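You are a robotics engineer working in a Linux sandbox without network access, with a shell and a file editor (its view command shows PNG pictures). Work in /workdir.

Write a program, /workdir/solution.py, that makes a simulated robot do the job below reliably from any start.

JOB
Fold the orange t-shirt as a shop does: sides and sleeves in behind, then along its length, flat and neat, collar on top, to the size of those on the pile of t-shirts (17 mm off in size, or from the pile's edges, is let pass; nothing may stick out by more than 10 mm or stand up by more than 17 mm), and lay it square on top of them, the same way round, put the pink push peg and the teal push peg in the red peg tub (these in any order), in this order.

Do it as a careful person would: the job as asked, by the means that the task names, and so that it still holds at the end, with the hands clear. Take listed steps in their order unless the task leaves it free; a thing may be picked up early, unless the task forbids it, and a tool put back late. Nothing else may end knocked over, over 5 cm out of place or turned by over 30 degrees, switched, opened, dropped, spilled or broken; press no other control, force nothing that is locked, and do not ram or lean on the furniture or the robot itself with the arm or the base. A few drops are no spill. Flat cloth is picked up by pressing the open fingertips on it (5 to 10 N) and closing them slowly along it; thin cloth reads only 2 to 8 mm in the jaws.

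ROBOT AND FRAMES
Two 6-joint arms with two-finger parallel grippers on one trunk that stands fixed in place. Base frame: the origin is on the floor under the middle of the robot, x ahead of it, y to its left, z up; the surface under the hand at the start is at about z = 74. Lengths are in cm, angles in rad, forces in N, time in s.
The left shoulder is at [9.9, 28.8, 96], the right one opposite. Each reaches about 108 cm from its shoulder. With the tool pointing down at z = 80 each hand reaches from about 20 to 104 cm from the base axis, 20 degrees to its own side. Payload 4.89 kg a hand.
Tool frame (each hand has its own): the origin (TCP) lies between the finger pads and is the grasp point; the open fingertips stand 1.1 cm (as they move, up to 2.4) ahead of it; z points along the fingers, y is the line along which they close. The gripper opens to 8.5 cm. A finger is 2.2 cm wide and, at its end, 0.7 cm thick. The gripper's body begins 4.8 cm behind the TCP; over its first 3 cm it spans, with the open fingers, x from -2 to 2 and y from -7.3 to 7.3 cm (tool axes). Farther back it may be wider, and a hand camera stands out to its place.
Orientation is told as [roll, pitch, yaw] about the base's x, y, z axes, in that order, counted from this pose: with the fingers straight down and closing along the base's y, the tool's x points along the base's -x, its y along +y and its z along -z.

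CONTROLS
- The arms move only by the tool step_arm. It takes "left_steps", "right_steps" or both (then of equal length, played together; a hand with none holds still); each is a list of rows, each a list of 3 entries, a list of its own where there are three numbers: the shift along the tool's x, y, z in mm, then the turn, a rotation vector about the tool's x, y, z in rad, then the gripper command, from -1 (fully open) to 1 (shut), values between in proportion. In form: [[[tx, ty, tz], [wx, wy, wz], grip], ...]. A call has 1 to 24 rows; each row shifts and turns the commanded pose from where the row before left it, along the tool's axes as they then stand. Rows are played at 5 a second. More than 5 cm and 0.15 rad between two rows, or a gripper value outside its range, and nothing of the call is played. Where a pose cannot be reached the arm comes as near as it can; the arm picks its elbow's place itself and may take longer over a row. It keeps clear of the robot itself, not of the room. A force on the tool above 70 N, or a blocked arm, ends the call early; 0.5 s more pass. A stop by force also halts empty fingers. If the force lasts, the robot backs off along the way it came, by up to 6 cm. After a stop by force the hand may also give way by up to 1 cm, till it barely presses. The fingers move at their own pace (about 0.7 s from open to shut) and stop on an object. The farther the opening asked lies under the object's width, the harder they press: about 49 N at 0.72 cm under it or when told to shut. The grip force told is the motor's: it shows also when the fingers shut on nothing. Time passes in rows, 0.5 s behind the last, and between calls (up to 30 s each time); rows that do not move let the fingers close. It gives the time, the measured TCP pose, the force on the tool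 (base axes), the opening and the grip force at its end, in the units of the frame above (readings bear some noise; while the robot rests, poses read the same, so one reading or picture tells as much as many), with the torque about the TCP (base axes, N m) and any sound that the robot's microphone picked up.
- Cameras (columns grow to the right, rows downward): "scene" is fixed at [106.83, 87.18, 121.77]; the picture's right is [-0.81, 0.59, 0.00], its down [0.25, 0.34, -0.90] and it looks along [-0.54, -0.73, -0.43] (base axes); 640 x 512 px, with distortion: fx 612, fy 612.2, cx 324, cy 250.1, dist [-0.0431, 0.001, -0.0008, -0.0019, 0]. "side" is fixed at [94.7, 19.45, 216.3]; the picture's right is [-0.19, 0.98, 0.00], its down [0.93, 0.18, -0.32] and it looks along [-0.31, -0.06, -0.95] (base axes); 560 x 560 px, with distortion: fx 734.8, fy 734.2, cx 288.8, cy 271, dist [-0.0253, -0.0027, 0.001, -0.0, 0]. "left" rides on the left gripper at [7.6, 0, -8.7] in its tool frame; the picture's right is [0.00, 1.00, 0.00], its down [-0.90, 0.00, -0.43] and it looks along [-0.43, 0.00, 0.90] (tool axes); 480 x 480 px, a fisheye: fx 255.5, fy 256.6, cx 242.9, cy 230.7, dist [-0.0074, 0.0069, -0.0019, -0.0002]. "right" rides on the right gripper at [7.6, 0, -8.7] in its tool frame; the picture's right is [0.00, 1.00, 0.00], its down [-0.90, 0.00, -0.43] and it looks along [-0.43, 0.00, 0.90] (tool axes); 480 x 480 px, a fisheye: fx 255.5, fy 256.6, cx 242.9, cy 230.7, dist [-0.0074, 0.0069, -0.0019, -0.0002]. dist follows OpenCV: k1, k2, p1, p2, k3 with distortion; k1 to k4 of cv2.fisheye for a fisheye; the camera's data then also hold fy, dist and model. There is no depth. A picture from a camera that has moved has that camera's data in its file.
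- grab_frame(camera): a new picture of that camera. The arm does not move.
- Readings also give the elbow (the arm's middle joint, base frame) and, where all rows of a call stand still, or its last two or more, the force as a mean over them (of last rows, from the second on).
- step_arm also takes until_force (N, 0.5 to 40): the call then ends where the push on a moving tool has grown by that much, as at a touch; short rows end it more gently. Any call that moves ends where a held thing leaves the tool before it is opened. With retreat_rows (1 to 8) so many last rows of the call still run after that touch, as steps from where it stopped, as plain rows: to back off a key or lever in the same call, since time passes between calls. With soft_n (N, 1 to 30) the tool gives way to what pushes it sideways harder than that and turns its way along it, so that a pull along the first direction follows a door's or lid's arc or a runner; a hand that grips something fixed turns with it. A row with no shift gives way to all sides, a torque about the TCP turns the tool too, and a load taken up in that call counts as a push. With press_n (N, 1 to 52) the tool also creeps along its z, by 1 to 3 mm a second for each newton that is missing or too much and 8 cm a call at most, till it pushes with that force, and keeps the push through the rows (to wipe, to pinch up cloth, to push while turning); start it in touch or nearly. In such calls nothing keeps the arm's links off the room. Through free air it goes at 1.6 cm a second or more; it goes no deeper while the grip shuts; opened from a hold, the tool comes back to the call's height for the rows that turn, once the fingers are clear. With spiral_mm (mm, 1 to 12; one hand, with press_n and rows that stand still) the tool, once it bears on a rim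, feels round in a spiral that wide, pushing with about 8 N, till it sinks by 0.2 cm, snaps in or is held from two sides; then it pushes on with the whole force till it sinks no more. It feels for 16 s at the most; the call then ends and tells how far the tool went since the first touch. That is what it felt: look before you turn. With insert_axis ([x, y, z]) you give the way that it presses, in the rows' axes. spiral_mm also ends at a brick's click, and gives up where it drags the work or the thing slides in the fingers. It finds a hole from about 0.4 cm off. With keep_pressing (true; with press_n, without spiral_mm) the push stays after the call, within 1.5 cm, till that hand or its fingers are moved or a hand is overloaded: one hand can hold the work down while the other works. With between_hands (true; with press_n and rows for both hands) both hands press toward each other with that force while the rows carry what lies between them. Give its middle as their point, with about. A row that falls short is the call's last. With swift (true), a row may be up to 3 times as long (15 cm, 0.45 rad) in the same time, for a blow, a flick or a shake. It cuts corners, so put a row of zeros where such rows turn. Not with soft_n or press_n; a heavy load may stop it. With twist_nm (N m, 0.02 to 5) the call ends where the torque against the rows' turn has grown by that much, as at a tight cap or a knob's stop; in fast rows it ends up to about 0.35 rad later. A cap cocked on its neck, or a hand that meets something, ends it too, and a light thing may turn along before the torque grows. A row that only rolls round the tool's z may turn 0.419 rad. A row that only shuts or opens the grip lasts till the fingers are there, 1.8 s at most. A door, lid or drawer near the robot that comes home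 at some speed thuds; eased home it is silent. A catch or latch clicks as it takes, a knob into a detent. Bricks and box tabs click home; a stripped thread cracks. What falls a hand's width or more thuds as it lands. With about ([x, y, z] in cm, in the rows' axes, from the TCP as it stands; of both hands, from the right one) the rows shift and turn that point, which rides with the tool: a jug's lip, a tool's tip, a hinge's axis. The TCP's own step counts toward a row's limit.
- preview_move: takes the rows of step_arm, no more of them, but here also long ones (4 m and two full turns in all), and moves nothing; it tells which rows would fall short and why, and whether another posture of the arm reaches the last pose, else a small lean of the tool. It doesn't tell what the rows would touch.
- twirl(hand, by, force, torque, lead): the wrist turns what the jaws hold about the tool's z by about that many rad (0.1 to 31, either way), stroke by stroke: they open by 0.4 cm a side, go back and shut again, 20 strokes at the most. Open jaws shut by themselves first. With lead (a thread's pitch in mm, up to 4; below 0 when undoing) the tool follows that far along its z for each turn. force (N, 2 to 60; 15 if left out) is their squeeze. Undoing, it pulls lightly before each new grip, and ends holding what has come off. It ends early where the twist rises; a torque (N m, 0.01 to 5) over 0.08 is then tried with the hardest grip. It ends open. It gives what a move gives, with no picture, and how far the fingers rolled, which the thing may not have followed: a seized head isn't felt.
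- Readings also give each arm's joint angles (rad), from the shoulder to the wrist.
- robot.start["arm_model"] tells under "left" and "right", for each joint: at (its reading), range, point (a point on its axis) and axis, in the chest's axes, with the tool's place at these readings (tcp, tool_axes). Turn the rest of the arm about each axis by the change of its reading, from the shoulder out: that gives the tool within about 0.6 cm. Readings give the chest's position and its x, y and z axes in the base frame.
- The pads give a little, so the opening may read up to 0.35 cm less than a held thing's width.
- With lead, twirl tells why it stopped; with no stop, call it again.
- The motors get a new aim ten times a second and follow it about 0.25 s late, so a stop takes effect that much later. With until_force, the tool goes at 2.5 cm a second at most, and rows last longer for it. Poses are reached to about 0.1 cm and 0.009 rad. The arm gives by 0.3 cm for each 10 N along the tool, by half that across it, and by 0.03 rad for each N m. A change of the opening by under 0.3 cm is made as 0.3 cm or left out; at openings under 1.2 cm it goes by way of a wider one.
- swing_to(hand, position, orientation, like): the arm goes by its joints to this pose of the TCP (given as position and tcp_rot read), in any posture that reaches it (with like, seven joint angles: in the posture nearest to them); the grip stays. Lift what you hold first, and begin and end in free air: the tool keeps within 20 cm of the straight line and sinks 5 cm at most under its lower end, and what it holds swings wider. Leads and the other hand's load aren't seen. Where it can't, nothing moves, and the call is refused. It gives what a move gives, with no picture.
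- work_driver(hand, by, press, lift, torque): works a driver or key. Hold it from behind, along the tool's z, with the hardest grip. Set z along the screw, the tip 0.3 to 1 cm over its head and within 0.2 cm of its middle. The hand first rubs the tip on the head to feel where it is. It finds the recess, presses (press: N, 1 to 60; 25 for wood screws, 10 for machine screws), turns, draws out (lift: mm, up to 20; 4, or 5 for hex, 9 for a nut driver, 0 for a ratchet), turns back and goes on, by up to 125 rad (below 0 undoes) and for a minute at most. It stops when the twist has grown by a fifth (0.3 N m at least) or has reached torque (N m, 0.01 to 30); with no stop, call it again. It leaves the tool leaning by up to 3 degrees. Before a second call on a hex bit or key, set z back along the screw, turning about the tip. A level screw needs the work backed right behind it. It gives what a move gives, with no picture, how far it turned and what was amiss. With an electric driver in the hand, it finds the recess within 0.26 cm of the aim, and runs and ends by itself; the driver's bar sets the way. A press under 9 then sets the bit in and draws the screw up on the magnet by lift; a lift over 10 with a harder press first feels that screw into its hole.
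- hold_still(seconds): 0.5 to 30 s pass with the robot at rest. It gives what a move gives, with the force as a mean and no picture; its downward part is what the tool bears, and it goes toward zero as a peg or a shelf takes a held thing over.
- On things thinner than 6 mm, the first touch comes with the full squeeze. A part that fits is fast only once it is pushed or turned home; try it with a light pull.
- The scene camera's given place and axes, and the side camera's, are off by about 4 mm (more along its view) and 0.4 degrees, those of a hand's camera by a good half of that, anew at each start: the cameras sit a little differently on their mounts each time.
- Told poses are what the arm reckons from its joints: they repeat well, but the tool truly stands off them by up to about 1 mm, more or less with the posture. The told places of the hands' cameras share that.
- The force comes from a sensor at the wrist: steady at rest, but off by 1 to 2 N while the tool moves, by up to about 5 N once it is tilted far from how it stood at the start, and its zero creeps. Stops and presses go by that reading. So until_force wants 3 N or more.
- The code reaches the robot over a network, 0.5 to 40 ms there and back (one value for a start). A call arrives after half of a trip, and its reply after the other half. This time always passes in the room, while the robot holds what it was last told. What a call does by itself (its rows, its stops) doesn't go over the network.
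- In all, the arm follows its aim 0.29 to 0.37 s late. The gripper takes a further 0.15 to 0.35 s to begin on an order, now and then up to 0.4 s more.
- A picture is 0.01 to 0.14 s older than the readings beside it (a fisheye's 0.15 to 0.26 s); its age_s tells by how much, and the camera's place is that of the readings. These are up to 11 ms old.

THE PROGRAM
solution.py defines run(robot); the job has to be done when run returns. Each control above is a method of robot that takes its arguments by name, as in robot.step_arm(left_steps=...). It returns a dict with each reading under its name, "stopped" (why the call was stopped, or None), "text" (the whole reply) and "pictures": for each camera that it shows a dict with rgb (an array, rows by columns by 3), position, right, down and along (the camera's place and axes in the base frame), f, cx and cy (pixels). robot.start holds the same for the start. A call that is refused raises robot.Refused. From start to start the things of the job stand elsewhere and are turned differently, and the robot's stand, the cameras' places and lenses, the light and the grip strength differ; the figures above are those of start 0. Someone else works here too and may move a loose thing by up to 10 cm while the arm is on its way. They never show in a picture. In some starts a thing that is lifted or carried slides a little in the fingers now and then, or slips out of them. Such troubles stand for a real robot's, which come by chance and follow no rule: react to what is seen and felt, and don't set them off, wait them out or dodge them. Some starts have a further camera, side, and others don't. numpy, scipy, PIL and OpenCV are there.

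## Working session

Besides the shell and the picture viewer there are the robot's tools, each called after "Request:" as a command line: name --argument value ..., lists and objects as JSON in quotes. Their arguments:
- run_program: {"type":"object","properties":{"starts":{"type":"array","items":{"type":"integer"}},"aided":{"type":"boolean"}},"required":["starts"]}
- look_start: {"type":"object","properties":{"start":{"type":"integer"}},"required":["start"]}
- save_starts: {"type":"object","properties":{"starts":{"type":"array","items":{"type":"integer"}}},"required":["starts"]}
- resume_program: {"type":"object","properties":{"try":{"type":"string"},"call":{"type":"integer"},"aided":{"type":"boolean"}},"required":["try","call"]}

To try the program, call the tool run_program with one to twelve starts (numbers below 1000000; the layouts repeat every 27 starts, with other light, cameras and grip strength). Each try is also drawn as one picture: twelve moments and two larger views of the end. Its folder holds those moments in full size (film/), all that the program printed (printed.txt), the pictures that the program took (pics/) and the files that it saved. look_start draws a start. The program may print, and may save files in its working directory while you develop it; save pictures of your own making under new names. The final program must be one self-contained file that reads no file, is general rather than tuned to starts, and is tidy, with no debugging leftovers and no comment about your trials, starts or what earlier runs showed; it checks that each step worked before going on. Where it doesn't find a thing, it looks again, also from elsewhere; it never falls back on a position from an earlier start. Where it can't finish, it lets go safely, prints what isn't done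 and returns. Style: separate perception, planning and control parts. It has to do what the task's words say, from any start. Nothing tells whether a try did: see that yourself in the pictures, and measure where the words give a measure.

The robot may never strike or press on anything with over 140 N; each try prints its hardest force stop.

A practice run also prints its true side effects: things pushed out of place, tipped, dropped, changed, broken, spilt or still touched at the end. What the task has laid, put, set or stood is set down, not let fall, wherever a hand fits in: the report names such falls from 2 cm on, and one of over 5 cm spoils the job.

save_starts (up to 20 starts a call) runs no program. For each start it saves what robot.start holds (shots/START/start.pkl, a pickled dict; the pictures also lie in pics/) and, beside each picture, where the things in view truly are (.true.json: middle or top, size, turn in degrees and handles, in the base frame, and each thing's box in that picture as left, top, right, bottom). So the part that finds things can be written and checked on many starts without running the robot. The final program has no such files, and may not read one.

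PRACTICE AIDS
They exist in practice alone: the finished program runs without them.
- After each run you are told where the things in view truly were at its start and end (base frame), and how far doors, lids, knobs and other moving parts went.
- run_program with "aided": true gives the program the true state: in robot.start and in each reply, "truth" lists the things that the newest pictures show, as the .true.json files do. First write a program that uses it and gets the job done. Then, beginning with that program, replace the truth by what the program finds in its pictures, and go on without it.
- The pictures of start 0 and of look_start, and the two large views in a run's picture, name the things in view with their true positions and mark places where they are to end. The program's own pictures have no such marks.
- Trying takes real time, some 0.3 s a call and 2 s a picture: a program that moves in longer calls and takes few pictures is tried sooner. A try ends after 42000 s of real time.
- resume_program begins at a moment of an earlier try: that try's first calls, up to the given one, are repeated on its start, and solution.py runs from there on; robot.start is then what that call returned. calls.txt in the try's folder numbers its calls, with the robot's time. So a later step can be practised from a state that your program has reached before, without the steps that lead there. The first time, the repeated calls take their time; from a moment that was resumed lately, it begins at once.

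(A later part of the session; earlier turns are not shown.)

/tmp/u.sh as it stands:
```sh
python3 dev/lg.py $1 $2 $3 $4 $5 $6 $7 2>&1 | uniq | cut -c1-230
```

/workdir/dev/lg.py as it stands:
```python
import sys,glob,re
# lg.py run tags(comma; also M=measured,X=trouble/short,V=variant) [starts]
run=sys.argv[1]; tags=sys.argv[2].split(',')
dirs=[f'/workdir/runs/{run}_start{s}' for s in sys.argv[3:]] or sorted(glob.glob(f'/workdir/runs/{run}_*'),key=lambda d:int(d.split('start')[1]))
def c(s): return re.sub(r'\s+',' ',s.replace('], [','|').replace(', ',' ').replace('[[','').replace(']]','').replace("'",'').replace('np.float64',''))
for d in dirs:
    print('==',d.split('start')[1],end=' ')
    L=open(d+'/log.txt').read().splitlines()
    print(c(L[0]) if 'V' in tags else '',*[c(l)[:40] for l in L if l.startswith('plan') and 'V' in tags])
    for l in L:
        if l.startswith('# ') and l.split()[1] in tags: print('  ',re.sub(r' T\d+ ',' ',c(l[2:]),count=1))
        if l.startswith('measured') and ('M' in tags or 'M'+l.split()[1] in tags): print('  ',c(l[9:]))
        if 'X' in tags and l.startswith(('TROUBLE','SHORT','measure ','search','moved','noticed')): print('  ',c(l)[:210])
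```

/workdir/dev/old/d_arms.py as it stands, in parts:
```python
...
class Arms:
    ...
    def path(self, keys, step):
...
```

View /workdir/view/a.jpg

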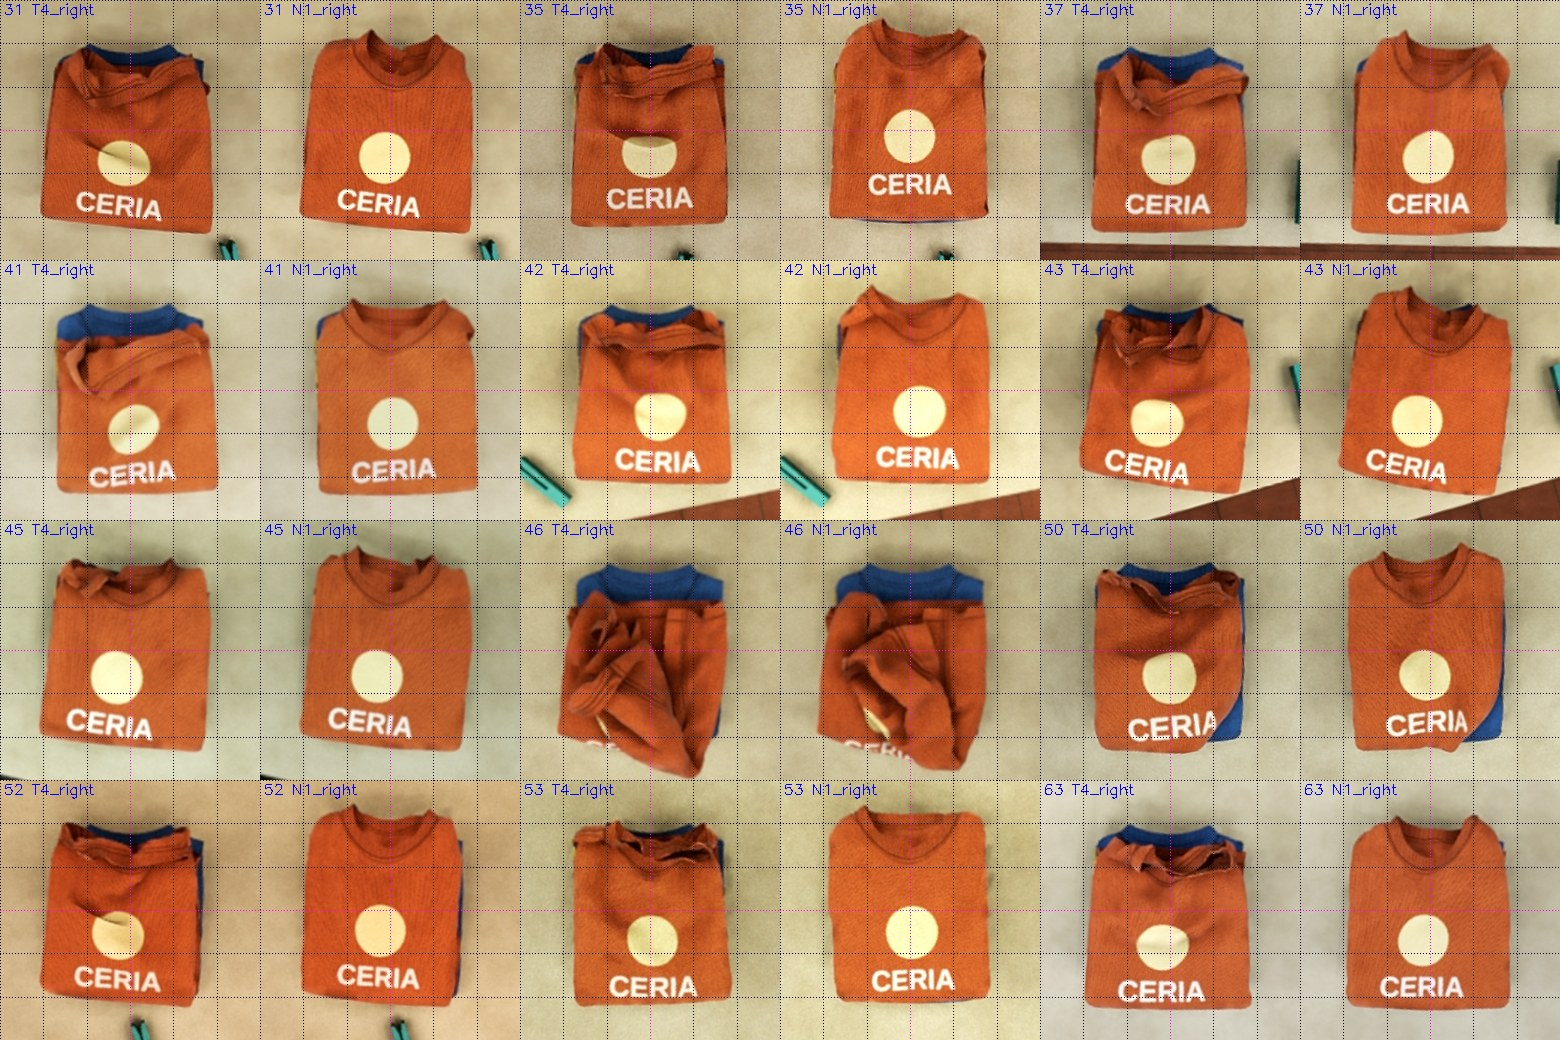

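```bash
cd /workdir; bash /tmp/u.sh 021 V,X,M,A1,A2,A3,A4,B1,B2,B3,B5,B6,B4,C1,C2,C3,C4,T0,T1,T2,T3 46 50; ls runs/021_start46 | tr '\n' ' '; cat dev/mo.py
```

```text
== 46 {C: {hem: 0.5} T: {bite: 1.1}} plan left 1 [83.11 -3.03 74. ] edge 45.6
   A1 own 30.7 -14.9 0.2|24.6 15.3 0.2|-11.0 16.9 0.2|-2.1 -30.3 0.2 cor -11.0 16.9 0.2|-2.1 -30.3 0.2|30.7 -14.9 0.2|24.6 15.3 0.2 neck [-14.7 -9.6 0.2] mid [5.0 -5.0 0.3] top 1.8 1.0
   A2 own 2.1 37.9 29.7|1.4 35.6 10.2|34.3 27.6 1.8|35.3 31.5 23.5 cor 1.4 35.3 11.4|43.6 24.4 31.0|44.8 28.6 21.9|2.0 37.9 30.9 neck [43.3 27.3 26.2] mid [24.0 31.0 23.8] top 37.1 0.15
   A3 own 0.4 -1.7 1.5|0.3 14.2 0.2|34.2 24.6 0.1|35.5 5.8 1.0 cor 0.2 15.4 0.2|-0.1 -7.4 1.7|43.0 -7.1 0.1|34.2 24.6 0.1 neck [42.5 1.0 -2.0] mid [23.3 3.5 0.4] top 2.9 0.74
   A4 [0.61 0.77] -1.1 hem 15.4 cuff [29.37 23.63] 34 None
   A4 own 0.5 -1.7 1.6|0.3 14.3 0.2|34.2 24.6 0.1|35.4 5.9 1.0 cor 0.2 15.4 0.2|0.7 -8.3 0.8|40.1 -7.9 -3.2|34.2 24.6 0.1 neck [39.6 1.4 -5.0] mid [23.3 3.5 0.2] top 2.1 0.72
   B1 own 0.6 -1.5 1.8|1.5 14.3 0.1|33.6 22.9 0.3|35.2 6.2 1.0 cor 0.6 14.2 1.1|0.7 -8.4 0.7|40.1 -7.5 -3.1|35.2 22.7 0.1 neck [39.7 1.8 -4.7] mid [23.1 3.6 0.3] top 2.1 0.7
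   B2 own 0.5 -1.6 1.8|1.8 10.0 4.3|33.3 9.8 12.5|35.1 6.2 1.0 cor 1.1 9.7 5.0|0.8 -8.5 0.6|40.0 -7.3 -3.2|39.9 10.1 0.3 neck [39.5 2.1 -4.5] mid [23.1 2.2 1.5] top 13.5 0.53
   B3 own 0.5 -1.7 1.8|1.0 5.4 1.6|33.1 -3.3 1.6|35.1 6.1 0.7 cor 0.7 9.2 0.2|0.8 -8.6 0.6|40.0 -7.3 -3.2|40.2 8.6 -0.9 neck [39.3 2.1 -4.5] mid [23.0 0.8 0.7] top 4.3 0.49
   B5 own 0.7 -2.3 2.1|1.1 5.3 1.5|32.5 -3.4 1.8|35.1 6.2 0.7 cor 0.7 9.2 0.2|0.8 -8.6 0.6|40.0 -7.3 -3.2|40.2 8.7 -1.0 neck [39.3 2.1 -4.6] mid [23.0 0.8 0.6] top 3.1 0.49
   B6 own 0.6 -1.7 1.8|1.1 5.3 1.5|32.5 -3.4 1.8|35.1 6.2 0.7 cor 0.7 9.2 0.2|0.8 -8.6 0.5|40.0 -7.3 -3.2|40.2 8.7 -1.0 neck [39.3 2.1 -4.6] mid [23.0 0.8 0.6] top 3.1 0.49
   B4 [0.51 0.37] 0.6 w [18.51 18.58 18.65 18.8 ] skew 0.08 None
   B4 own 0.6 -1.7 1.8|1.1 5.3 1.5|32.5 -3.4 1.8|35.1 6.2 0.7 cor 0.7 9.2 0.2|0.8 -8.6 0.5|40.0 -7.3 -3.2|40.2 8.7 -1.0 neck [39.3 2.1 -4.6] mid [23.0 0.8 0.6] top 3.1 0.49
   C1 own 1.1 -2.9 3.1|2.3 5.2 1.6|32.3 -3.5 1.8|35.0 6.1 0.7 cor 0.9 9.0 0.3|2.3 -8.2 0.0|40.0 -7.4 -2.9|40.2 8.5 -0.8 neck [39.4 2.0 -4.4] mid [22.9 0.8 0.6] top 3.1 0.49
   C2 own 19.3 -2.3 16.9|18.8 5.6 15.9|32.3 -3.5 1.8|35.0 6.1 0.7 cor 16.0 9.2 2.3|16.4 -8.4 2.6|40.0 -7.4 -2.9|40.2 8.5 -0.8 neck [39.4 2.0 -4.4] mid [25.8 0.7 3.2] top 16.9 0.31
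   C3 own 37.7 -2.9 1.7|35.1 6.1 3.6|32.1 -3.7 1.2|35.0 6.1 0.5 cor 20.0 9.0 2.2|19.8 -8.5 0.7|40.1 -7.4 -2.8|40.3 8.5 -0.8 neck [39.5 1.9 -4.4] mid [29.6 0.7 1.2] top 5.1 0.25
   C4 [19.49 0.67] 2.3 w [17.88 18.7 19.53 21.19] skew 0.26 (edge (45.54) 0.003)
   C4 own 37.6 -3.0 1.1|37.1 5.9 2.9|32.1 -3.7 1.2|35.1 6.0 0.5 cor 20.1 9.1 2.2|19.8 -8.4 1.7|40.0 -7.6 -2.9|40.4 8.3 -1.4 neck [39.3 1.7 -4.7] mid [29.7 0.7 1.2] top 4.2 0.26
   T0 own 37.5 -3.0 1.1|37.2 5.9 2.8|32.1 -3.7 1.3|35.1 6.0 0.5 cor 20.1 9.1 2.2|19.8 -8.4 1.7|38.3 -8.0 0.0|40.4 8.2 -1.4 neck [39.3 1.5 -4.5] mid [29.7 0.7 1.2] top 4.2 0.26
   T1 own 36.9 -3.1 2.1|37.7 5.5 1.9|32.5 -3.8 1.2|35.3 5.7 0.5 cor 20.9 9.0 1.3|20.7 -8.8 0.9|37.1 -8.4 1.2|39.5 8.2 -0.5 neck [39.1 0.5 -2.4] mid [30.2 0.5 1.2] top 3.7 0.24
   T1 0 [0.95 0.11]
   C4 [20.13 0.18] 3.6 w [18.36 18.83 19.31 20.27] skew 0.37 (edge (45.55) 0.003)
   C4 own 37.8 -3.1 1.3|37.9 5.6 2.1|32.7 -4.0 1.2|35.4 5.8 0.6 cor 20.6 8.7 2.3|20.5 -8.8 1.8|39.9 -7.0 -1.1|39.7 8.5 -1.8 neck [38.8 1.7 -5.1] mid [30.2 0.5 1.1] top 3.7 0.25
   T0 own 37.7 -3.1 1.2|37.9 5.6 2.1|32.7 -4.0 1.3|35.4 5.8 0.6 cor 20.8 8.9 1.3|20.5 -8.8 1.8|38.4 -8.4 0.6|39.7 8.5 -1.8 neck [38.8 1.6 -4.9] mid [30.2 0.5 1.1] top 3.7 0.25
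   T1 own 36.2 -3.7 1.8|37.7 5.4 1.8|31.9 -4.0 1.2|35.3 5.6 0.4 cor 19.5 -8.0 0.9|35.6 -8.9 0.7|39.9 8.0 -1.4|21.0 9.7 1.3 neck [38.7 0.5 -3.3] mid [29.8 0.6 1.1] top 3.7 0.25
   T1 1 [0.53 0.31]
   C4 [19.65 0.9 ] 0.3 w [18.41 18.86 19.31 20.2 ] skew 0.28 (edge (45.56) 0.003)
   C4 own 36.9 -3.5 1.3|37.9 5.3 1.8|32.0 -4.1 1.3|35.4 5.6 0.6 cor 19.5 -8.0 0.7|38.0 -7.7 -0.1|40.1 7.9 -1.8|21.0 9.7 1.3 neck [38.6 1.0 -4.5] mid [29.9 0.6 1.1] top 3.7 0.25
   T0 own 36.9 -3.5 1.3|37.9 5.3 1.8|32.0 -4.1 1.3|35.4 5.6 0.6 cor 19.5 -8.0 0.7|37.9 -7.7 0.0|40.1 7.9 -1.8|21.0 9.7 1.3 neck [38.6 1.0 -4.5] mid [29.9 0.6 1.1] top 3.7 0.25
   T1 own 35.9 -3.9 1.9|37.6 5.2 1.9|31.7 -4.2 1.1|35.3 5.4 0.4 cor 19.3 -7.9 0.8|39.8 -5.6 -0.1|40.0 7.8 -1.4|21.0 9.8 1.3 neck [39.3 0.2 -3.0] mid [29.7 0.5 1.2] top 3.7 0.25
   T1 2 [0.84 0.36]
   T2 own -15.4 4.8 19.6|-18.7 -7.0 18.0|-14.1 4.6 15.3|-22.1 4.2 12.4 cor -6.9 8.9 5.4|-22.6 9.3 9.6|-24.3 2.4 6.6|-15.7 -8.9 19.1 neck [-17.7 6.5 13.3] mid [-15.7 2.8 11.0] top 22.3 0.16
   T2 0.39091918725052854
   T3 own 3.2 4.9 2.3|0.3 -7.9 2.3|-0.4 4.2 0.7|-3.2 4.0 5.7 cor 3.0 -8.7 1.6|3.2 10.2 1.7|-9.0 11.0 1.6|-13.4 -5.1 1.7 neck [-2.9 6.3 3.8] mid [-4.3 2.6 2.4] top 8.9 0.19
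   T4 [-3.17 0.82] -5.6 len [18.16 18.61] w [18.9 18.55 18.2 ] pile (array([0.29 0.34]) (-0.3))
   N1 [-2.97 0.76] -3.4 len [18.09 17.91] w [19.68 18.8 17.92] pile (array([0.39 0.33]) (-1.3))
   N2 [-2.82 0.78] -5.1 len [17.81 17.91] w [20.19 18.65 17.11] pile (array([0.39 0.33]) (-1.3))
   S1 [-0.57 0.12] 3.3 len [17.53 16.68] w [18.87 18.77 18.67] pile (array([0.39 0.33]) (-0.3))
   S2 [-0.26 0.14] 1.7 len [17.39 16.57] w [18.99 18.82 18.66] pile (array([0.39 0.33]) (-1.3))
== 50 {C: {hem: 0.5} T: {bite: 1.1}} plan left 1 [83.46 -0.72 74. ] edge 45.9
   A1 own 33.5 -25.7 0.2|30.7 4.9 0.2|-4.6 10.1 0.2|-0.4 -37.6 0.3 cor -4.6 10.1 0.2|-0.4 -37.6 0.3|33.5 -25.7 0.2|30.7 4.9 0.2 neck [-10.8 -15.9 0.2] mid [9.2 -13.3 0.3] top 2.1 0.99
   A2 own 1.3 38.2 29.9|0.7 35.7 10.4|34.2 27.2 1.8|34.7 30.8 22.0 cor 0.6 35.1 11.4|42.8 24.3 31.2|44.7 27.2 21.5|1.4 38.3 31.1 neck [43.0 27.4 26.8] mid [23.3 30.8 23.9] top 36.6 0.11
   A3 own -0.2 -1.8 0.8|-0.5 16.5 0.2|34.0 25.2 0.2|34.5 6.7 0.9 cor -0.5 16.5 0.2|0.0 -7.9 2.7|42.3 -7.4 0.9|34.0 25.2 0.2 neck [42.0 0.7 -2.3] mid [22.8 3.5 0.4] top 2.7 0.76
   A4 [-0.25 -0.54] 2.1 hem 16.9 cuff [29.72 22.91] 31 None
   A4 own 0.2 -1.8 1.2|-0.3 16.4 0.2|34.0 25.2 0.2|34.6 6.8 0.9 cor -0.3 16.4 0.2|0.4 -8.9 1.6|40.8 -7.9 -2.3|34.0 25.2 0.2 neck [39.9 1.0 -4.2] mid [22.8 3.5 0.3] top 2.0 0.75
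   B1 own -0.0 -1.3 1.3|-0.0 14.0 1.0|33.0 23.3 0.5|34.3 7.2 0.9 cor -0.2 14.0 0.2|0.1 -8.3 1.5|40.7 -7.4 -1.8|34.5 23.3 0.5 neck [39.9 1.5 -3.8] mid [22.6 3.9 0.3] top 2.0 0.71
   B2 own -0.1 -1.4 1.3|0.3 7.3 6.6|33.7 10.2 11.8|34.2 7.1 0.8 cor -0.1 8.5 2.0|0.1 -8.4 1.5|40.8 -7.4 -1.8|39.2 11.9 1.0 neck [40.1 1.6 -3.6] mid [22.5 2.2 1.8] top 12.7 0.52
   B3 own -0.1 -1.5 1.3|0.4 1.3 1.7|33.9 -2.6 1.2|34.2 7.1 0.7 cor -0.4 7.2 0.2|0.1 -8.5 1.4|40.7 -7.3 -1.8|39.4 10.6 -0.4 neck [39.9 1.7 -3.6] mid [22.6 0.6 0.7] top 4.8 0.47
   B5 own -0.0 -3.7 1.3|1.0 -0.4 1.4|34.0 -2.8 1.6|34.2 7.1 0.7 cor -0.4 7.3 0.2|0.1 -8.5 1.5|40.7 -7.3 -1.8|39.5 10.7 -0.5 neck [39.8 1.7 -3.6] mid [22.7 0.5 0.6] top 3.3 0.47
   B6 own -0.0 -3.0 1.7|1.0 -0.4 1.4|34.0 -2.8 1.6|34.2 7.1 0.7 cor -0.4 7.3 0.2|0.1 -8.6 1.4|40.7 -7.3 -1.8|39.5 10.7 -0.5 neck [39.8 1.7 -3.6] mid [22.7 0.5 0.6] top 3.3 0.48
   B4 [-0.74 -0.25] 1.5 w [16.5 16.86 17.21 17.93] skew 0.08 None
   B4 own -0.0 -3.0 1.7|1.0 -0.4 1.4|34.0 -2.8 1.6|34.2 7.1 0.7 cor -0.4 7.3 0.2|0.1 -8.6 1.4|40.7 -7.3 -1.8|39.5 10.7 -0.5 neck [39.8 1.7 -3.6] mid [22.7 0.5 0.6] top 3.3 0.48
   C1 own 0.4 -2.5 2.3|1.1 -0.3 1.7|33.4 -2.9 1.6|33.7 7.1 0.7 cor 1.7 7.7 0.5|1.1 -7.7 0.6|40.5 -7.5 -1.0|39.2 10.6 -0.3 neck [39.7 1.5 -3.1] mid [22.3 0.5 0.6] top 3.2 0.46
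   C2 own 18.6 -3.8 16.7|19.5 0.3 16.1|33.5 -2.9 1.6|33.7 7.1 0.7 cor 16.4 8.7 1.1|16.8 -8.6 2.3|40.5 -7.5 -1.1|39.2 10.7 -0.3 neck [39.7 1.5 -3.2] mid [25.5 0.5 3.4] top 16.8 0.29
   C3 own 36.0 -3.2 3.4|36.3 0.7 2.9|33.2 -3.1 1.0|33.7 7.0 0.4 cor 19.7 8.8 0.8|20.4 -8.5 0.7|40.6 -7.6 -0.8|39.5 10.5 0.0 neck [39.9 1.4 -3.0] mid [29.5 0.6 1.1] top 4.3 0.27
   C4 [20.72 1.5 ] -3.3 w [17.96 18.39 18.81 19.67] skew 0.31 (edge (45.64) 0.002)
   C4 own 39.1 -3.1 0.8|39.0 0.3 0.9|34.4 -3.1 1.5|35.7 7.1 0.6 cor 20.8 -6.9 0.7|40.6 -8.1 -1.8|41.4 9.9 -1.4|22.0 10.4 0.7 neck [40.2 0.8 -4.5] mid [31.0 1.2 1.0] top 4.1 0.25
   T0 own 39.1 -3.1 0.9|38.9 0.3 1.0|34.4 -3.0 1.5|35.7 7.1 0.6 cor 20.8 -6.9 0.7|39.0 -8.4 -1.2|39.5 10.1 -1.0|22.0 10.4 0.7 neck [39.1 0.8 -3.9] mid [30.9 1.2 1.1] top 4.1 0.24
   T1 own 39.1 -2.9 2.4|39.2 0.3 1.5|34.8 -2.9 1.3|36.0 6.3 0.7 cor 21.7 -7.5 0.7|37.9 -7.9 1.9|39.1 9.0 3.4|22.6 9.9 0.9 neck [38.3 0.8 -1.1] mid [31.4 0.9 1.4] top 5.5 0.22
   T1 0 [0.71 0.57]
   T2 own -16.2 2.8 21.4|-15.2 -3.1 7.3|-15.5 3.7 17.0|-15.4 -5.8 18.5 cor -8.0 3.9 5.1|-17.3 8.2 11.7|-16.1 -9.2 21.3|-13.8 -7.8 15.1 neck [-18.0 -0.5 18.1] mid [-15.1 0.9 12.6] top 23.1 0.1
   T2 0.2159573873446085
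   T3 own 5.1 2.8 3.7|-5.6 -2.7 2.2|1.7 3.4 1.0|3.5 -5.8 0.6 cor 3.3 8.5 3.1|-10.2 7.5 1.7|-6.9 -6.7 0.8|3.4 -9.1 4.0 neck [0.7 -0.4 2.6] mid [-2.2 0.8 2.2] top 5.7 0.17
   T4 [-1.06 0.44] -1.1 len [20.44 20.81] w [16.56 16.78 16.99] pile (array([ 0.16 -0.23]) (0.3))
   N1 [0.51 0.66] -1.0 len [22.36 23.54] w [15.88 17.23 18.58] pile (array([ 0.16 -0.23]) (0.3))
   SHORT 0.7 3 [clock: 248.2 "left joints allow a turn about the tools z of: [1.92 -4.189]" "right joints allow a turn about the tools z of: [4.712 -1.396]" stopped in row 3 (left hand): the held thing left the to
   S1 [1.37 0.25] 0.8 len [20.14 21.24] w [15.99 17.38 18.77] pile (array([ 0.16 -0.23]) (0.3))
   S2 [-0.97 0.24] -1.5 len [22.32 23.03] w [15.97 17.52 19.08] pile (array([ 0.16 -0.23]) (0.3))
   S3 [-0.06 -0.24] 0.5 len [22.62 23.27] w [16.06 17.46 18.85] pile (array([ 0.16 -0.23]) (0.3))
calls.txt film film.png log.txt pics printed.txt solution.py x_A1_left.json x_A1_left.png x_A1_right.json x_A1_right.png x_A2_left.json x_A2_left.png x_A2_right.json x_A2_right.png x_A2_scene.json x_A2_scene.png x_A2_side.json x_A2_side.png x_A3_left.json x_A3_left.png x_A3_right.json x_A3_right.png x_A3_scene.json x_A3_scene.png x_A3_side.json x_A3_side.png x_A4_left.json x_A4_left.png x_A4_right.json x_A4_right.png x_A4_scene.json x_A4_scene.png x_A4_side.json x_A4_side.png x_B1_left.json x_B1_left.png x_B1_right.json x_B1_right.png x_B2_left.json x_B2_left.png x_B2_right.json x_B2_right.png x_B2_scene.json x_B2_scene.png x_B2_side.json x_B2_side.png x_B3_left.json x_B3_left.png x_B3_right.json x_B3_right.png x_B3_scene.json x_B3_scene.png x_B3_side.json x_B3_side.png x_B4_left.json x_B4_left.png x_B4_right.json x_B4_right.png x_B4_scene.json x_B4_scene.png x_B4_side.json x_B4_side.png x_B5_left.json x_B5_left.png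 x_B5_right.json x_B5_right.png x_B6_left.json x_B6_left.png x_B6_right.json x_B6_right.png x_B6_scene.json x_B6_scene.png x_B6_side.json x_B6_side.png x_C1_left.json x_C1_left.png x_C1_right.json x_C1_right.png x_C2_left.json x_C2_left.png x_C2_right.json x_C2_right.png x_C2_scene.json x_C2_scene.png x_C2_side.json x_C2_side.png x_C3_left.json x_C3_left.png x_C3_right.json x_C3_right.png x_C3_scene.json x_C3_scene.png x_C3_side.json x_C3_side.png x_C4_left.json x_C4_left.png x_C4_right.json x_C4_right.png x_C4_scene.json x_C4_scene.png x_C4_side.json x_C4_side.png x_N1_right.json x_N1_right.png x_N1_scene.json x_N1_scene.png x_N2_right.json x_N2_right.png x_N2_scene.json x_N2_scene.png x_P10_scene.json x_P10_scene.png x_P16_scene.json x_P16_scene.png x_P20_scene.json x_P20_scene.png x_P24_scene.json x_P24_scene.png x_S1_right.json x_S1_right.png x_S1_scene.json x_S1_scene.png x_S2_right.json x_S2_right.png x_S2_scene.json x_S2_scene.png x_T0_left.json x_T0_left.png x_T0_right.json x_T0_right.png x_T0_scene.json x_T0_scene.png x_T0_side.json x_T0_side.png x_T1_left.json x_T1_left.png x_T1_right.json x_T1_right.png x_T1_scene.json x_T1_scene.png x_T1_side.json x_T1_side.png x_T2_left.json x_T2_left.png x_T2_right.json x_T2_right.png x_T2_scene.json x_T2_scene.png x_T2_side.json x_T2_side.png x_T3_left.json x_T3_left.png x_T3_right.json x_T3_right.png x_T3_scene.json x_T3_scene.png x_T3_side.json x_T3_side.png x_T4_right.json x_T4_right.png x_T4_scene.json x_T4_scene.png import sys,cv2,numpy as np,glob
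# mo.py run cols name[:crop],name.. starts
run=sys.argv[1]; cols=int(sys.argv[2]); S=1560//cols; ims=[]
for s in sys.argv[4:]:
  for a in sys.argv[3].split('+'):
    n,*c=a.split(':'); im=cv2.imread(f'/workdir/runs/{run}_start{s}/x_{n}.png')
    if im is None: im=np.zeros((480,480,3),'u1')
    if c: x0,y0,x1,y1=map(int,c[0].split(',')); im=im[y0:y1,x0:x1]
    k=S/max(im.shape[:2]); im=cv2.resize(im,None,fx=k,fy=k,interpolation=cv2.INTER_CUBIC if k>1 else cv2.INTER_AREA)
    cv2.putText(im,s+' '+n,(3,14),0,.5,(0,255,255),1); ims.append(im)
H=max(i.shape[0] for i in ims); W=max(i.shape[1] for i in ims)
ims=[cv2.copyMakeBorder(i,0,H-i.shape[0],0,W-i.shape[1],0) for i in ims]
while len(ims)%cols: ims.append(ims[0]*0)
cv2.imwrite('/workdir/view/a.jpg',np.vstack([np.hstack(ims[i:i+cols]) for i in range(0,len(ims),cols)]),[1,88])
```

```bash
cd /workdir; ls runs/021_start46/pics | head -80 | tr '\n' ' '; python3 dev/mo.py 021 4 C3_left+C3_right+C4_left+C4_right+T0_left+T0_right+T1_left+T1_right 46 50
```

```text
000_left.json 000_left.png 000_right.json 000_right.png 000_scene.json 000_scene.png 000_side.json 000_side.png 002_left.json 002_left.png 003_right.json 003_right.png 006_left.json 006_left.png 007_right.json 007_right.png 011_left.json 011_left.png 012_right.json 012_right.png 018_left.json 018_left.png 019_right.json 019_right.png 024_left.json 024_left.png 025_right.json 025_right.png 026_scene.json 026_scene.png 027_side.json 027_side.png 031_left.json 031_left.png 032_right.json 032_right.png 033_scene.json 033_scene.png 034_side.json 034_side.png 039_left.json 039_left.png 040_right.json 040_right.png 041_scene.json 041_scene.png 042_side.json 042_side.png 048_left.json 048_left.png 049_right.json 049_right.png 053_left.json 053_left.png 054_right.json 054_right.png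 055_scene.json 055_scene.png 056_side.json 056_side.png 058_left.json 058_left.png 059_right.json 059_right.png 060_scene.json 060_scene.png 061_side.json 061_side.png 063_left.json 063_left.png 064_right.json 064_right.png 066_left.json 066_left.png 067_right.json 067_right.png 068_scene.json 068_scene.png 069_side.json 069_side.png 
```

View /workdir/view/a.jpg

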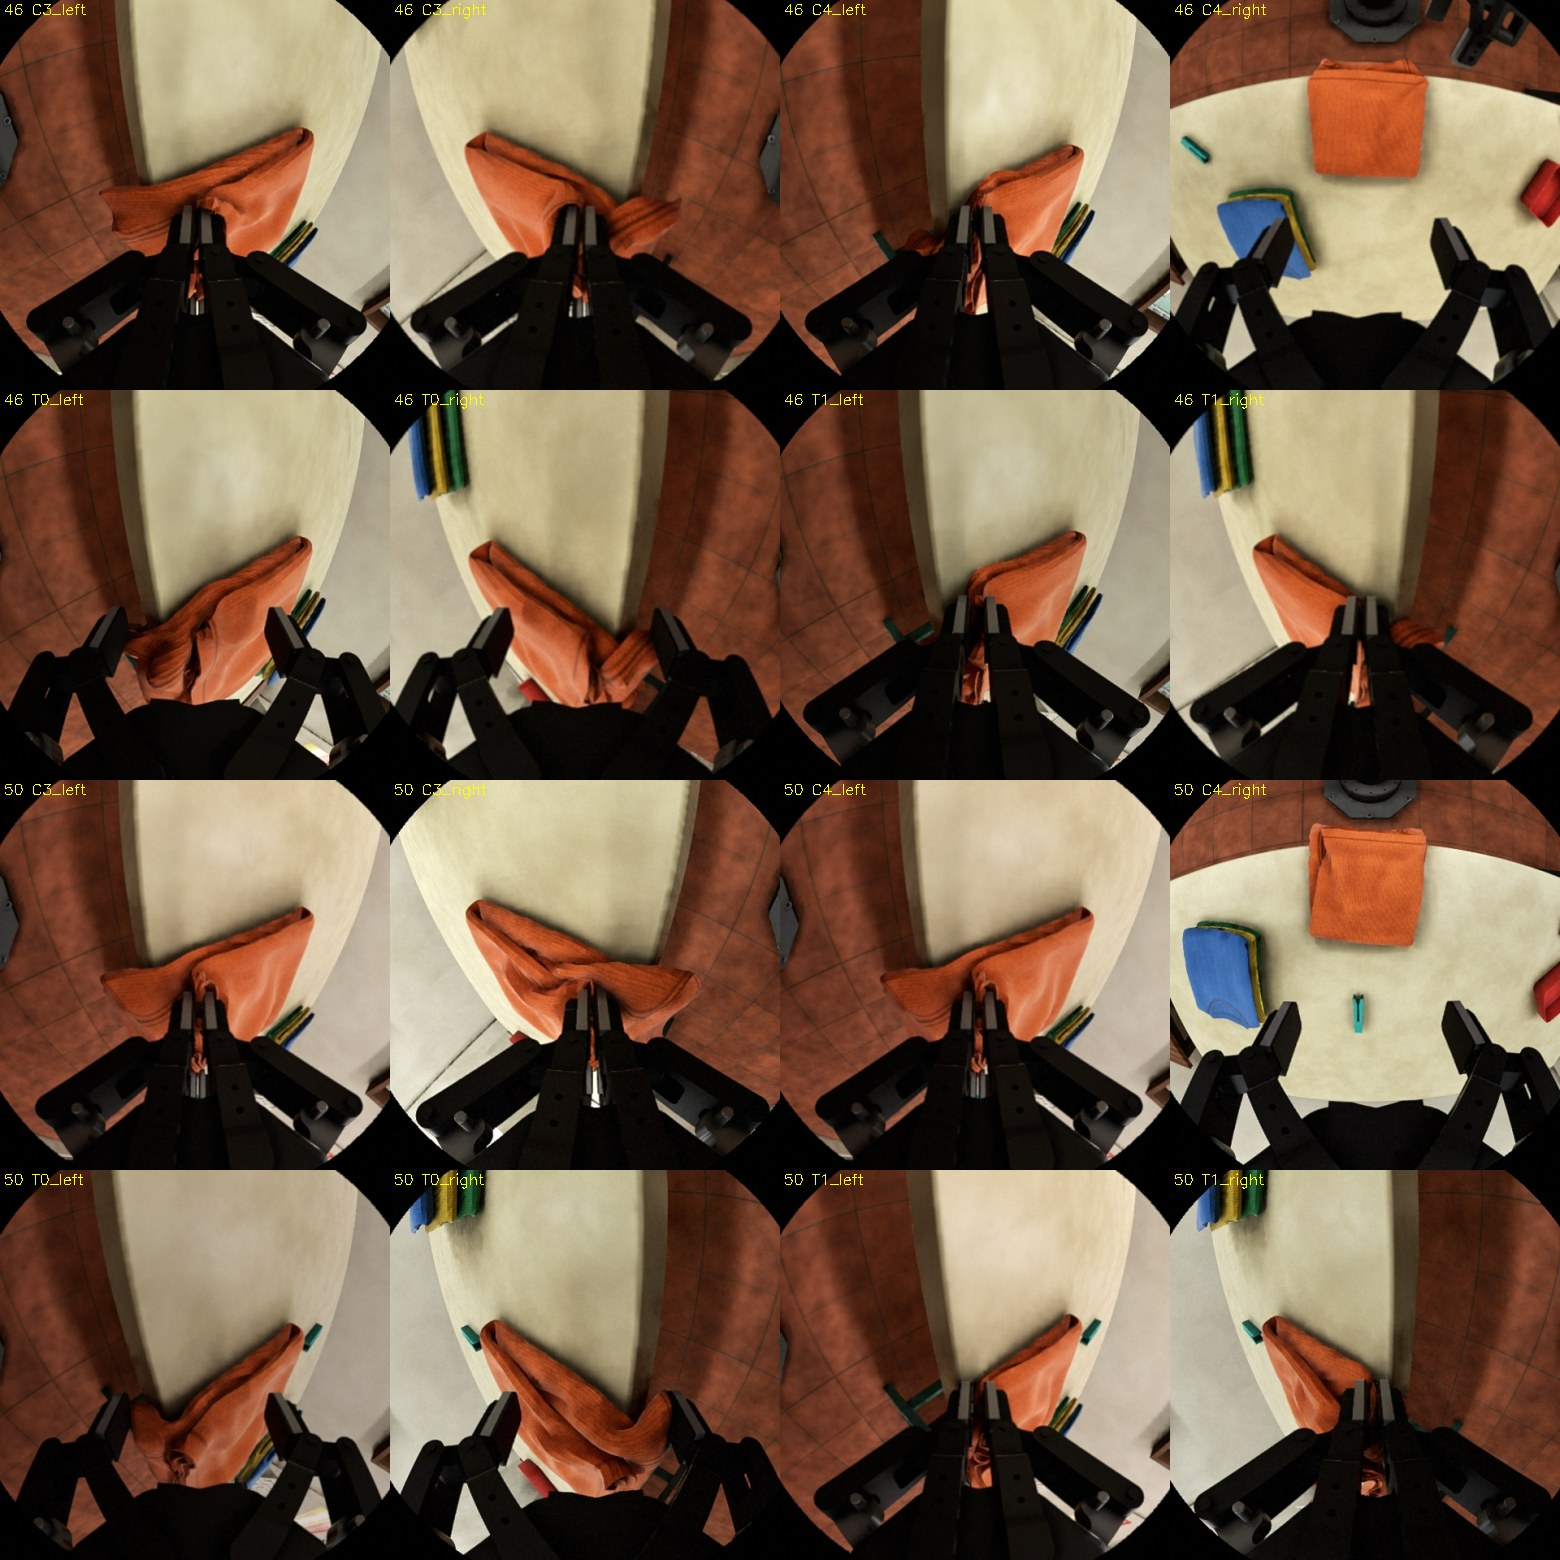

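```bash
cd /workdir; grep -n "" runs/021_start46/calls.txt | sed -n 88,140p | cut -c1-150; grep -n -A14 "measured C4" runs/021_start46/log.txt | head -24 | cut -c1-250
```

```text
88:88 99.0 s step_arm
89:89 103.7 s step_arm
90:90 107.0 s step_arm
91:91 107.0 s grab_frame
92:92 108.1 s step_arm
93:93 108.1 s grab_frame
94:94 110.7 s step_arm
95:95 110.7 s grab_frame
96:96 110.8 s grab_frame
97:97 110.8 s grab_frame
98:98 114.5 s step_arm
99:99 116.8 s step_arm
100:100 116.8 s grab_frame
101:101 116.8 s grab_frame
102:102 116.9 s grab_frame
103:103 116.9 s grab_frame
104:104 120.0 s step_arm
105:105 120.0 s grab_frame
106:106 120.0 s grab_frame
107:107 120.1 s grab_frame
108:108 120.1 s grab_frame
109:109 123.0 s step_arm
110:110 127.3 s step_arm
111:111 127.3 s grab_frame
112:112 129.8 s step_arm
113:113 129.8 s grab_frame
114:114 129.9 s grab_frame
115:115 130.0 s grab_frame
116:116 133.9 s step_arm
117:117 136.2 s step_arm
118:118 136.2 s grab_frame
119:119 136.2 s grab_frame
120:120 136.2 s grab_frame
121:121 136.2 s grab_frame
122:122 138.7 s step_arm
123:123 138.7 s grab_frame
124:124 138.7 s grab_frame
125:125 138.8 s grab_frame
126:126 138.8 s grab_frame
127:127 141.7 s step_arm
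128:128 146.2 s step_arm
129:129 146.2 s grab_frame
130:130 148.7 s step_arm
131:131 148.7 s grab_frame
132:132 148.8 s grab_frame
133:133 148.8 s grab_frame
134:134 152.6 s step_arm
135:135 154.8 s step_arm
136:136 154.8 s grab_frame
137:137 154.9 s grab_frame
138:138 154.9 s grab_frame
139:139 154.9 s grab_frame
140:140 158.0 s step_arm
61:measured C4 [19.49  0.67] 2.3 w [17.88 18.7  19.53 21.19] skew 0.26 ('edge', np.float64(45.54), 0.003)
62-# C4 T3336 own [[37.6, -3.0, 1.1], [37.1, 5.9, 2.9], [32.1, -3.7, 1.2], [35.1, 6.0, 0.5]] cor [[20.1, 9.1, 2.2], [19.8, -8.4, 1.7], [40.0, -7.6, -2.9], [40.4, 8.3, -1.4]] neck [39.3, 1.7, -4.7] mid [29.7, 0.7, 1.2] top 4.2 0.26
63-t=114.5  | l [42.3, 4.49, 88.98] [0.791, -0.16, -1.684] F[0.9, -0.2, 1.3] w8.51 g0 | r [42.32, -13.53, 88.87] [-0.794, -0.157, 1.763] F[-0.1, 1.7, -2.8] w8.51 g0
64-t=116.8  | l [46.9, 4.71, 75.86] [0.791, -0.15, -1.693] F[0.7, -0.2, 1.0] w8.51 g0 | r [47.05, -13.37, 75.93] [-0.791, -0.157, 1.77] F[0.0, 1.9, -2.7] w8.51 g0
65-# T0 T3397 own [[37.5, -3.0, 1.1], [37.2, 5.9, 2.8], [32.1, -3.7, 1.3], [35.1, 6.0, 0.5]] cor [[20.1, 9.1, 2.2], [19.8, -8.4, 1.7], [38.3, -8.0, 0.0], [40.4, 8.2, -1.4]] neck [39.3, 1.5, -4.5] mid [29.7, 0.7, 1.2] top 4.2 0.26
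66-t=120.0  | l [45.03, 4.56, 76.76] [0.803, -0.162, -1.686] F[2.6, -0.3, 5.9] w0.95 g46 | r [44.96, -13.41, 76.55] [-0.792, -0.157, 1.759] F[0.4, 1.6, -2.1] w0.11 g46
67-# T1 T3578 own [[36.9, -3.1, 2.1], [37.7, 5.5, 1.9], [32.5, -3.8, 1.2], [35.3, 5.7, 0.5]] cor [[20.9, 9.0, 1.3], [20.7, -8.8, 0.9], [37.1, -8.4, 1.2], [39.5, 8.2, -0.5]] neck [39.1, 0.5, -2.4] mid [30.2, 0.5, 1.2] top 3.7 0.24
68-measured T1 0 [0.95, 0.11]
69-t=123.0  | l [42.26, 4.51, 77.69] [0.787, -0.154, -1.684] F[1.3, -0.1, 0.9] w8.51 g0 | r [42.35, -13.56, 77.92] [-0.792, -0.157, 1.77] F[0.4, 1.4, -2.7] w8.48 g0
70-t=127.3  | l [42.28, 4.53, 88.9] [0.787, -0.154, -1.684] F[1.2, -0.2, 1.4] w8.51 g0 | r [83.37, -26.11, 107.76] [-0.005, -0.002, 0.004] F[-0.3, 0.1, 0.2] w8.48 g0
71-located pile [ 77.45 -26.23] 6.2 ([77.9, -25.9, 79.2], 6.0)
72-t=129.8  | l [42.26, 4.53, 88.9] [0.787, -0.154, -1.684] F[1.4, 0.0, 1.2] w8.51 g0 | r [57.15, -3.63, 100.46] [-0.004, 0.002, -0.005] F[-0.1, -0.7, -0.2] w8.48 g0
73:measured C4 [20.13  0.18] 3.6 w [18.36 18.83 19.31 20.27] skew 0.37 ('edge', np.float64(45.55), 0.003)
74-# C4 T3744 own [[37.8, -3.1, 1.3], [37.9, 5.6, 2.1], [32.7, -4.0, 1.2], [35.4, 5.8, 0.6]] cor [[20.6, 8.7, 2.3], [20.5, -8.8, 1.8], [39.9, -7.0, -1.1], [39.7, 8.5, -1.8]] neck [38.8, 1.7, -5.1] mid [30.2, 0.5, 1.1] top 3.7 0.25
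75-t=133.9  | l [42.28, 4.38, 88.9] [0.787, -0.154, -1.667] F[1.0, 0.2, 1.2] w8.51 g0 | r [42.48, -13.42, 88.81] [-0.8, -0.161, 1.79] F[0.1, 1.4, -2.0] w8.48 g0
76-t=136.2  | l [46.91, 4.7, 75.95] [0.79, -0.155, -1.669] F[0.9, -0.1, 1.1] w8.51 g0 | r [46.93, -13.15, 75.94] [-0.784, -0.152, 1.786] F[0.3, 1.6, -2.9] w8.48 g0
77-# T0 T3788 own [[37.7, -3.1, 1.2], [37.9, 5.6, 2.1], [32.7, -4.0, 1.3], [35.4, 5.8, 0.6]] cor [[20.8, 8.9, 1.3], [20.5, -8.8, 1.8], [38.4, -8.4, 0.6], [39.7, 8.5, -1.8]] neck [38.8, 1.6, -4.9] mid [30.2, 0.5, 1.1] top 3.7 0.25
78-t=138.7  | l [45.62, 4.6, 76.67] [0.803, -0.161, -1.662] F[2.2, 0.4, 5.3] w0.53 g46 | r [45.71, -13.18, 76.48] [-0.794, -0.159, 1.793] F[0.3, 2.2, -1.7] w0.31 g7
79-# T1 T3952 own [[36.2, -3.7, 1.8], [37.7, 5.4, 1.8], [31.9, -4.0, 1.2], [35.3, 5.6, 0.4]] cor [[19.5, -8.0, 0.9], [35.6, -8.9, 0.7], [39.9, 8.0, -1.4], [21.0, 9.7, 1.3]] neck [38.7, 0.5, -3.3] mid [29.8, 0.6, 1.1] top 3.7 0.25
80-measured T1 1 [0.53, 0.31]
81-t=141.7  | l [42.25, 4.49, 77.87] [0.789, -0.152, -1.658] F[1.2, -0.1, 1.0] w8.51 g0 | r [42.34, -13.47, 77.99] [-0.79, -0.154, 1.79] F[0.1, 2.0, -2.7] w8.51 g0
82-t=146.2  | l [42.25, 4.51, 88.82] [0.789, -0.152, -1.658] F[1.3, -0.2, 0.8] w8.51 g0 | r [83.34, -26.31, 107.76] [0.004, -0.007, 0.0] F[-0.3, 0.0, 0.0] w8.51 g0
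83-located pile [ 77.4 -26.3] 6.3 ([77.9, -25.9, 79.2], 6.0)
84-t=148.7  | l [42.25, 4.51, 88.82] [0.789, -0.152, -1.658] F[1.5, -0.1, 1.1] w8.51 g0 | r [57.13, -3.74, 100.56] [-0.002, 0.003, 0.0] F[-0.3, -0.4, 0.0] w8.51 g0
```

```bash
cd /workdir; cat > dev/pm.py <<'E'
import sys,cv2,numpy as np,glob
# pm.py cols path[:crop] ...
cols=int(sys.argv[1]); S=1560//cols; ims=[]
for a in sys.argv[2:]:
    n,*c=a.split(':'); f=glob.glob('/workdir/runs/'+n+'*.png'); im=cv2.imread(f[0]) if f else np.zeros((480,480,3),'u1')
    if c: x0,y0,x1,y1=map(int,c[0].split(',')); im=im[y0:y1,x0:x1]
    k=S/max(im.shape[:2]); im=cv2.resize(im,None,fx=k,fy=k,interpolation=cv2.INTER_CUBIC if k>1 else cv2.INTER_AREA)
    im=(255*(im/255.)**0.75).astype('u1'); cv2.putText(im,n[-26:],(3,14),0,.5,(0,255,255),1); ims.append(im)
H=max(i.shape[0] for i in ims); W=max(i.shape[1] for i in ims)
ims=[cv2.copyMakeBorder(i,0,H-i.shape[0],0,W-i.shape[1],0) for i in ims]
while len(ims)%cols: ims.append(ims[0]*0)
cv2.imwrite('/workdir/view/a.jpg',np.vstack([np.hstack(ims[i:i+cols]) for i in range(0,len(ims),cols)]),[1,88])
E
C=100,180,400,420; R=021_start46/pics; python3 dev/pm.py 4 $R/100_:$C $R/101_:$C $R/105_:$C $R/106_:$C $(for s in 31 35 37 41 42 43 45 52 53 63; do echo 021_start$s/x_T0_left:$C 021_start$s/x_T0_right:$C; done)
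```

```text
(no output)
```

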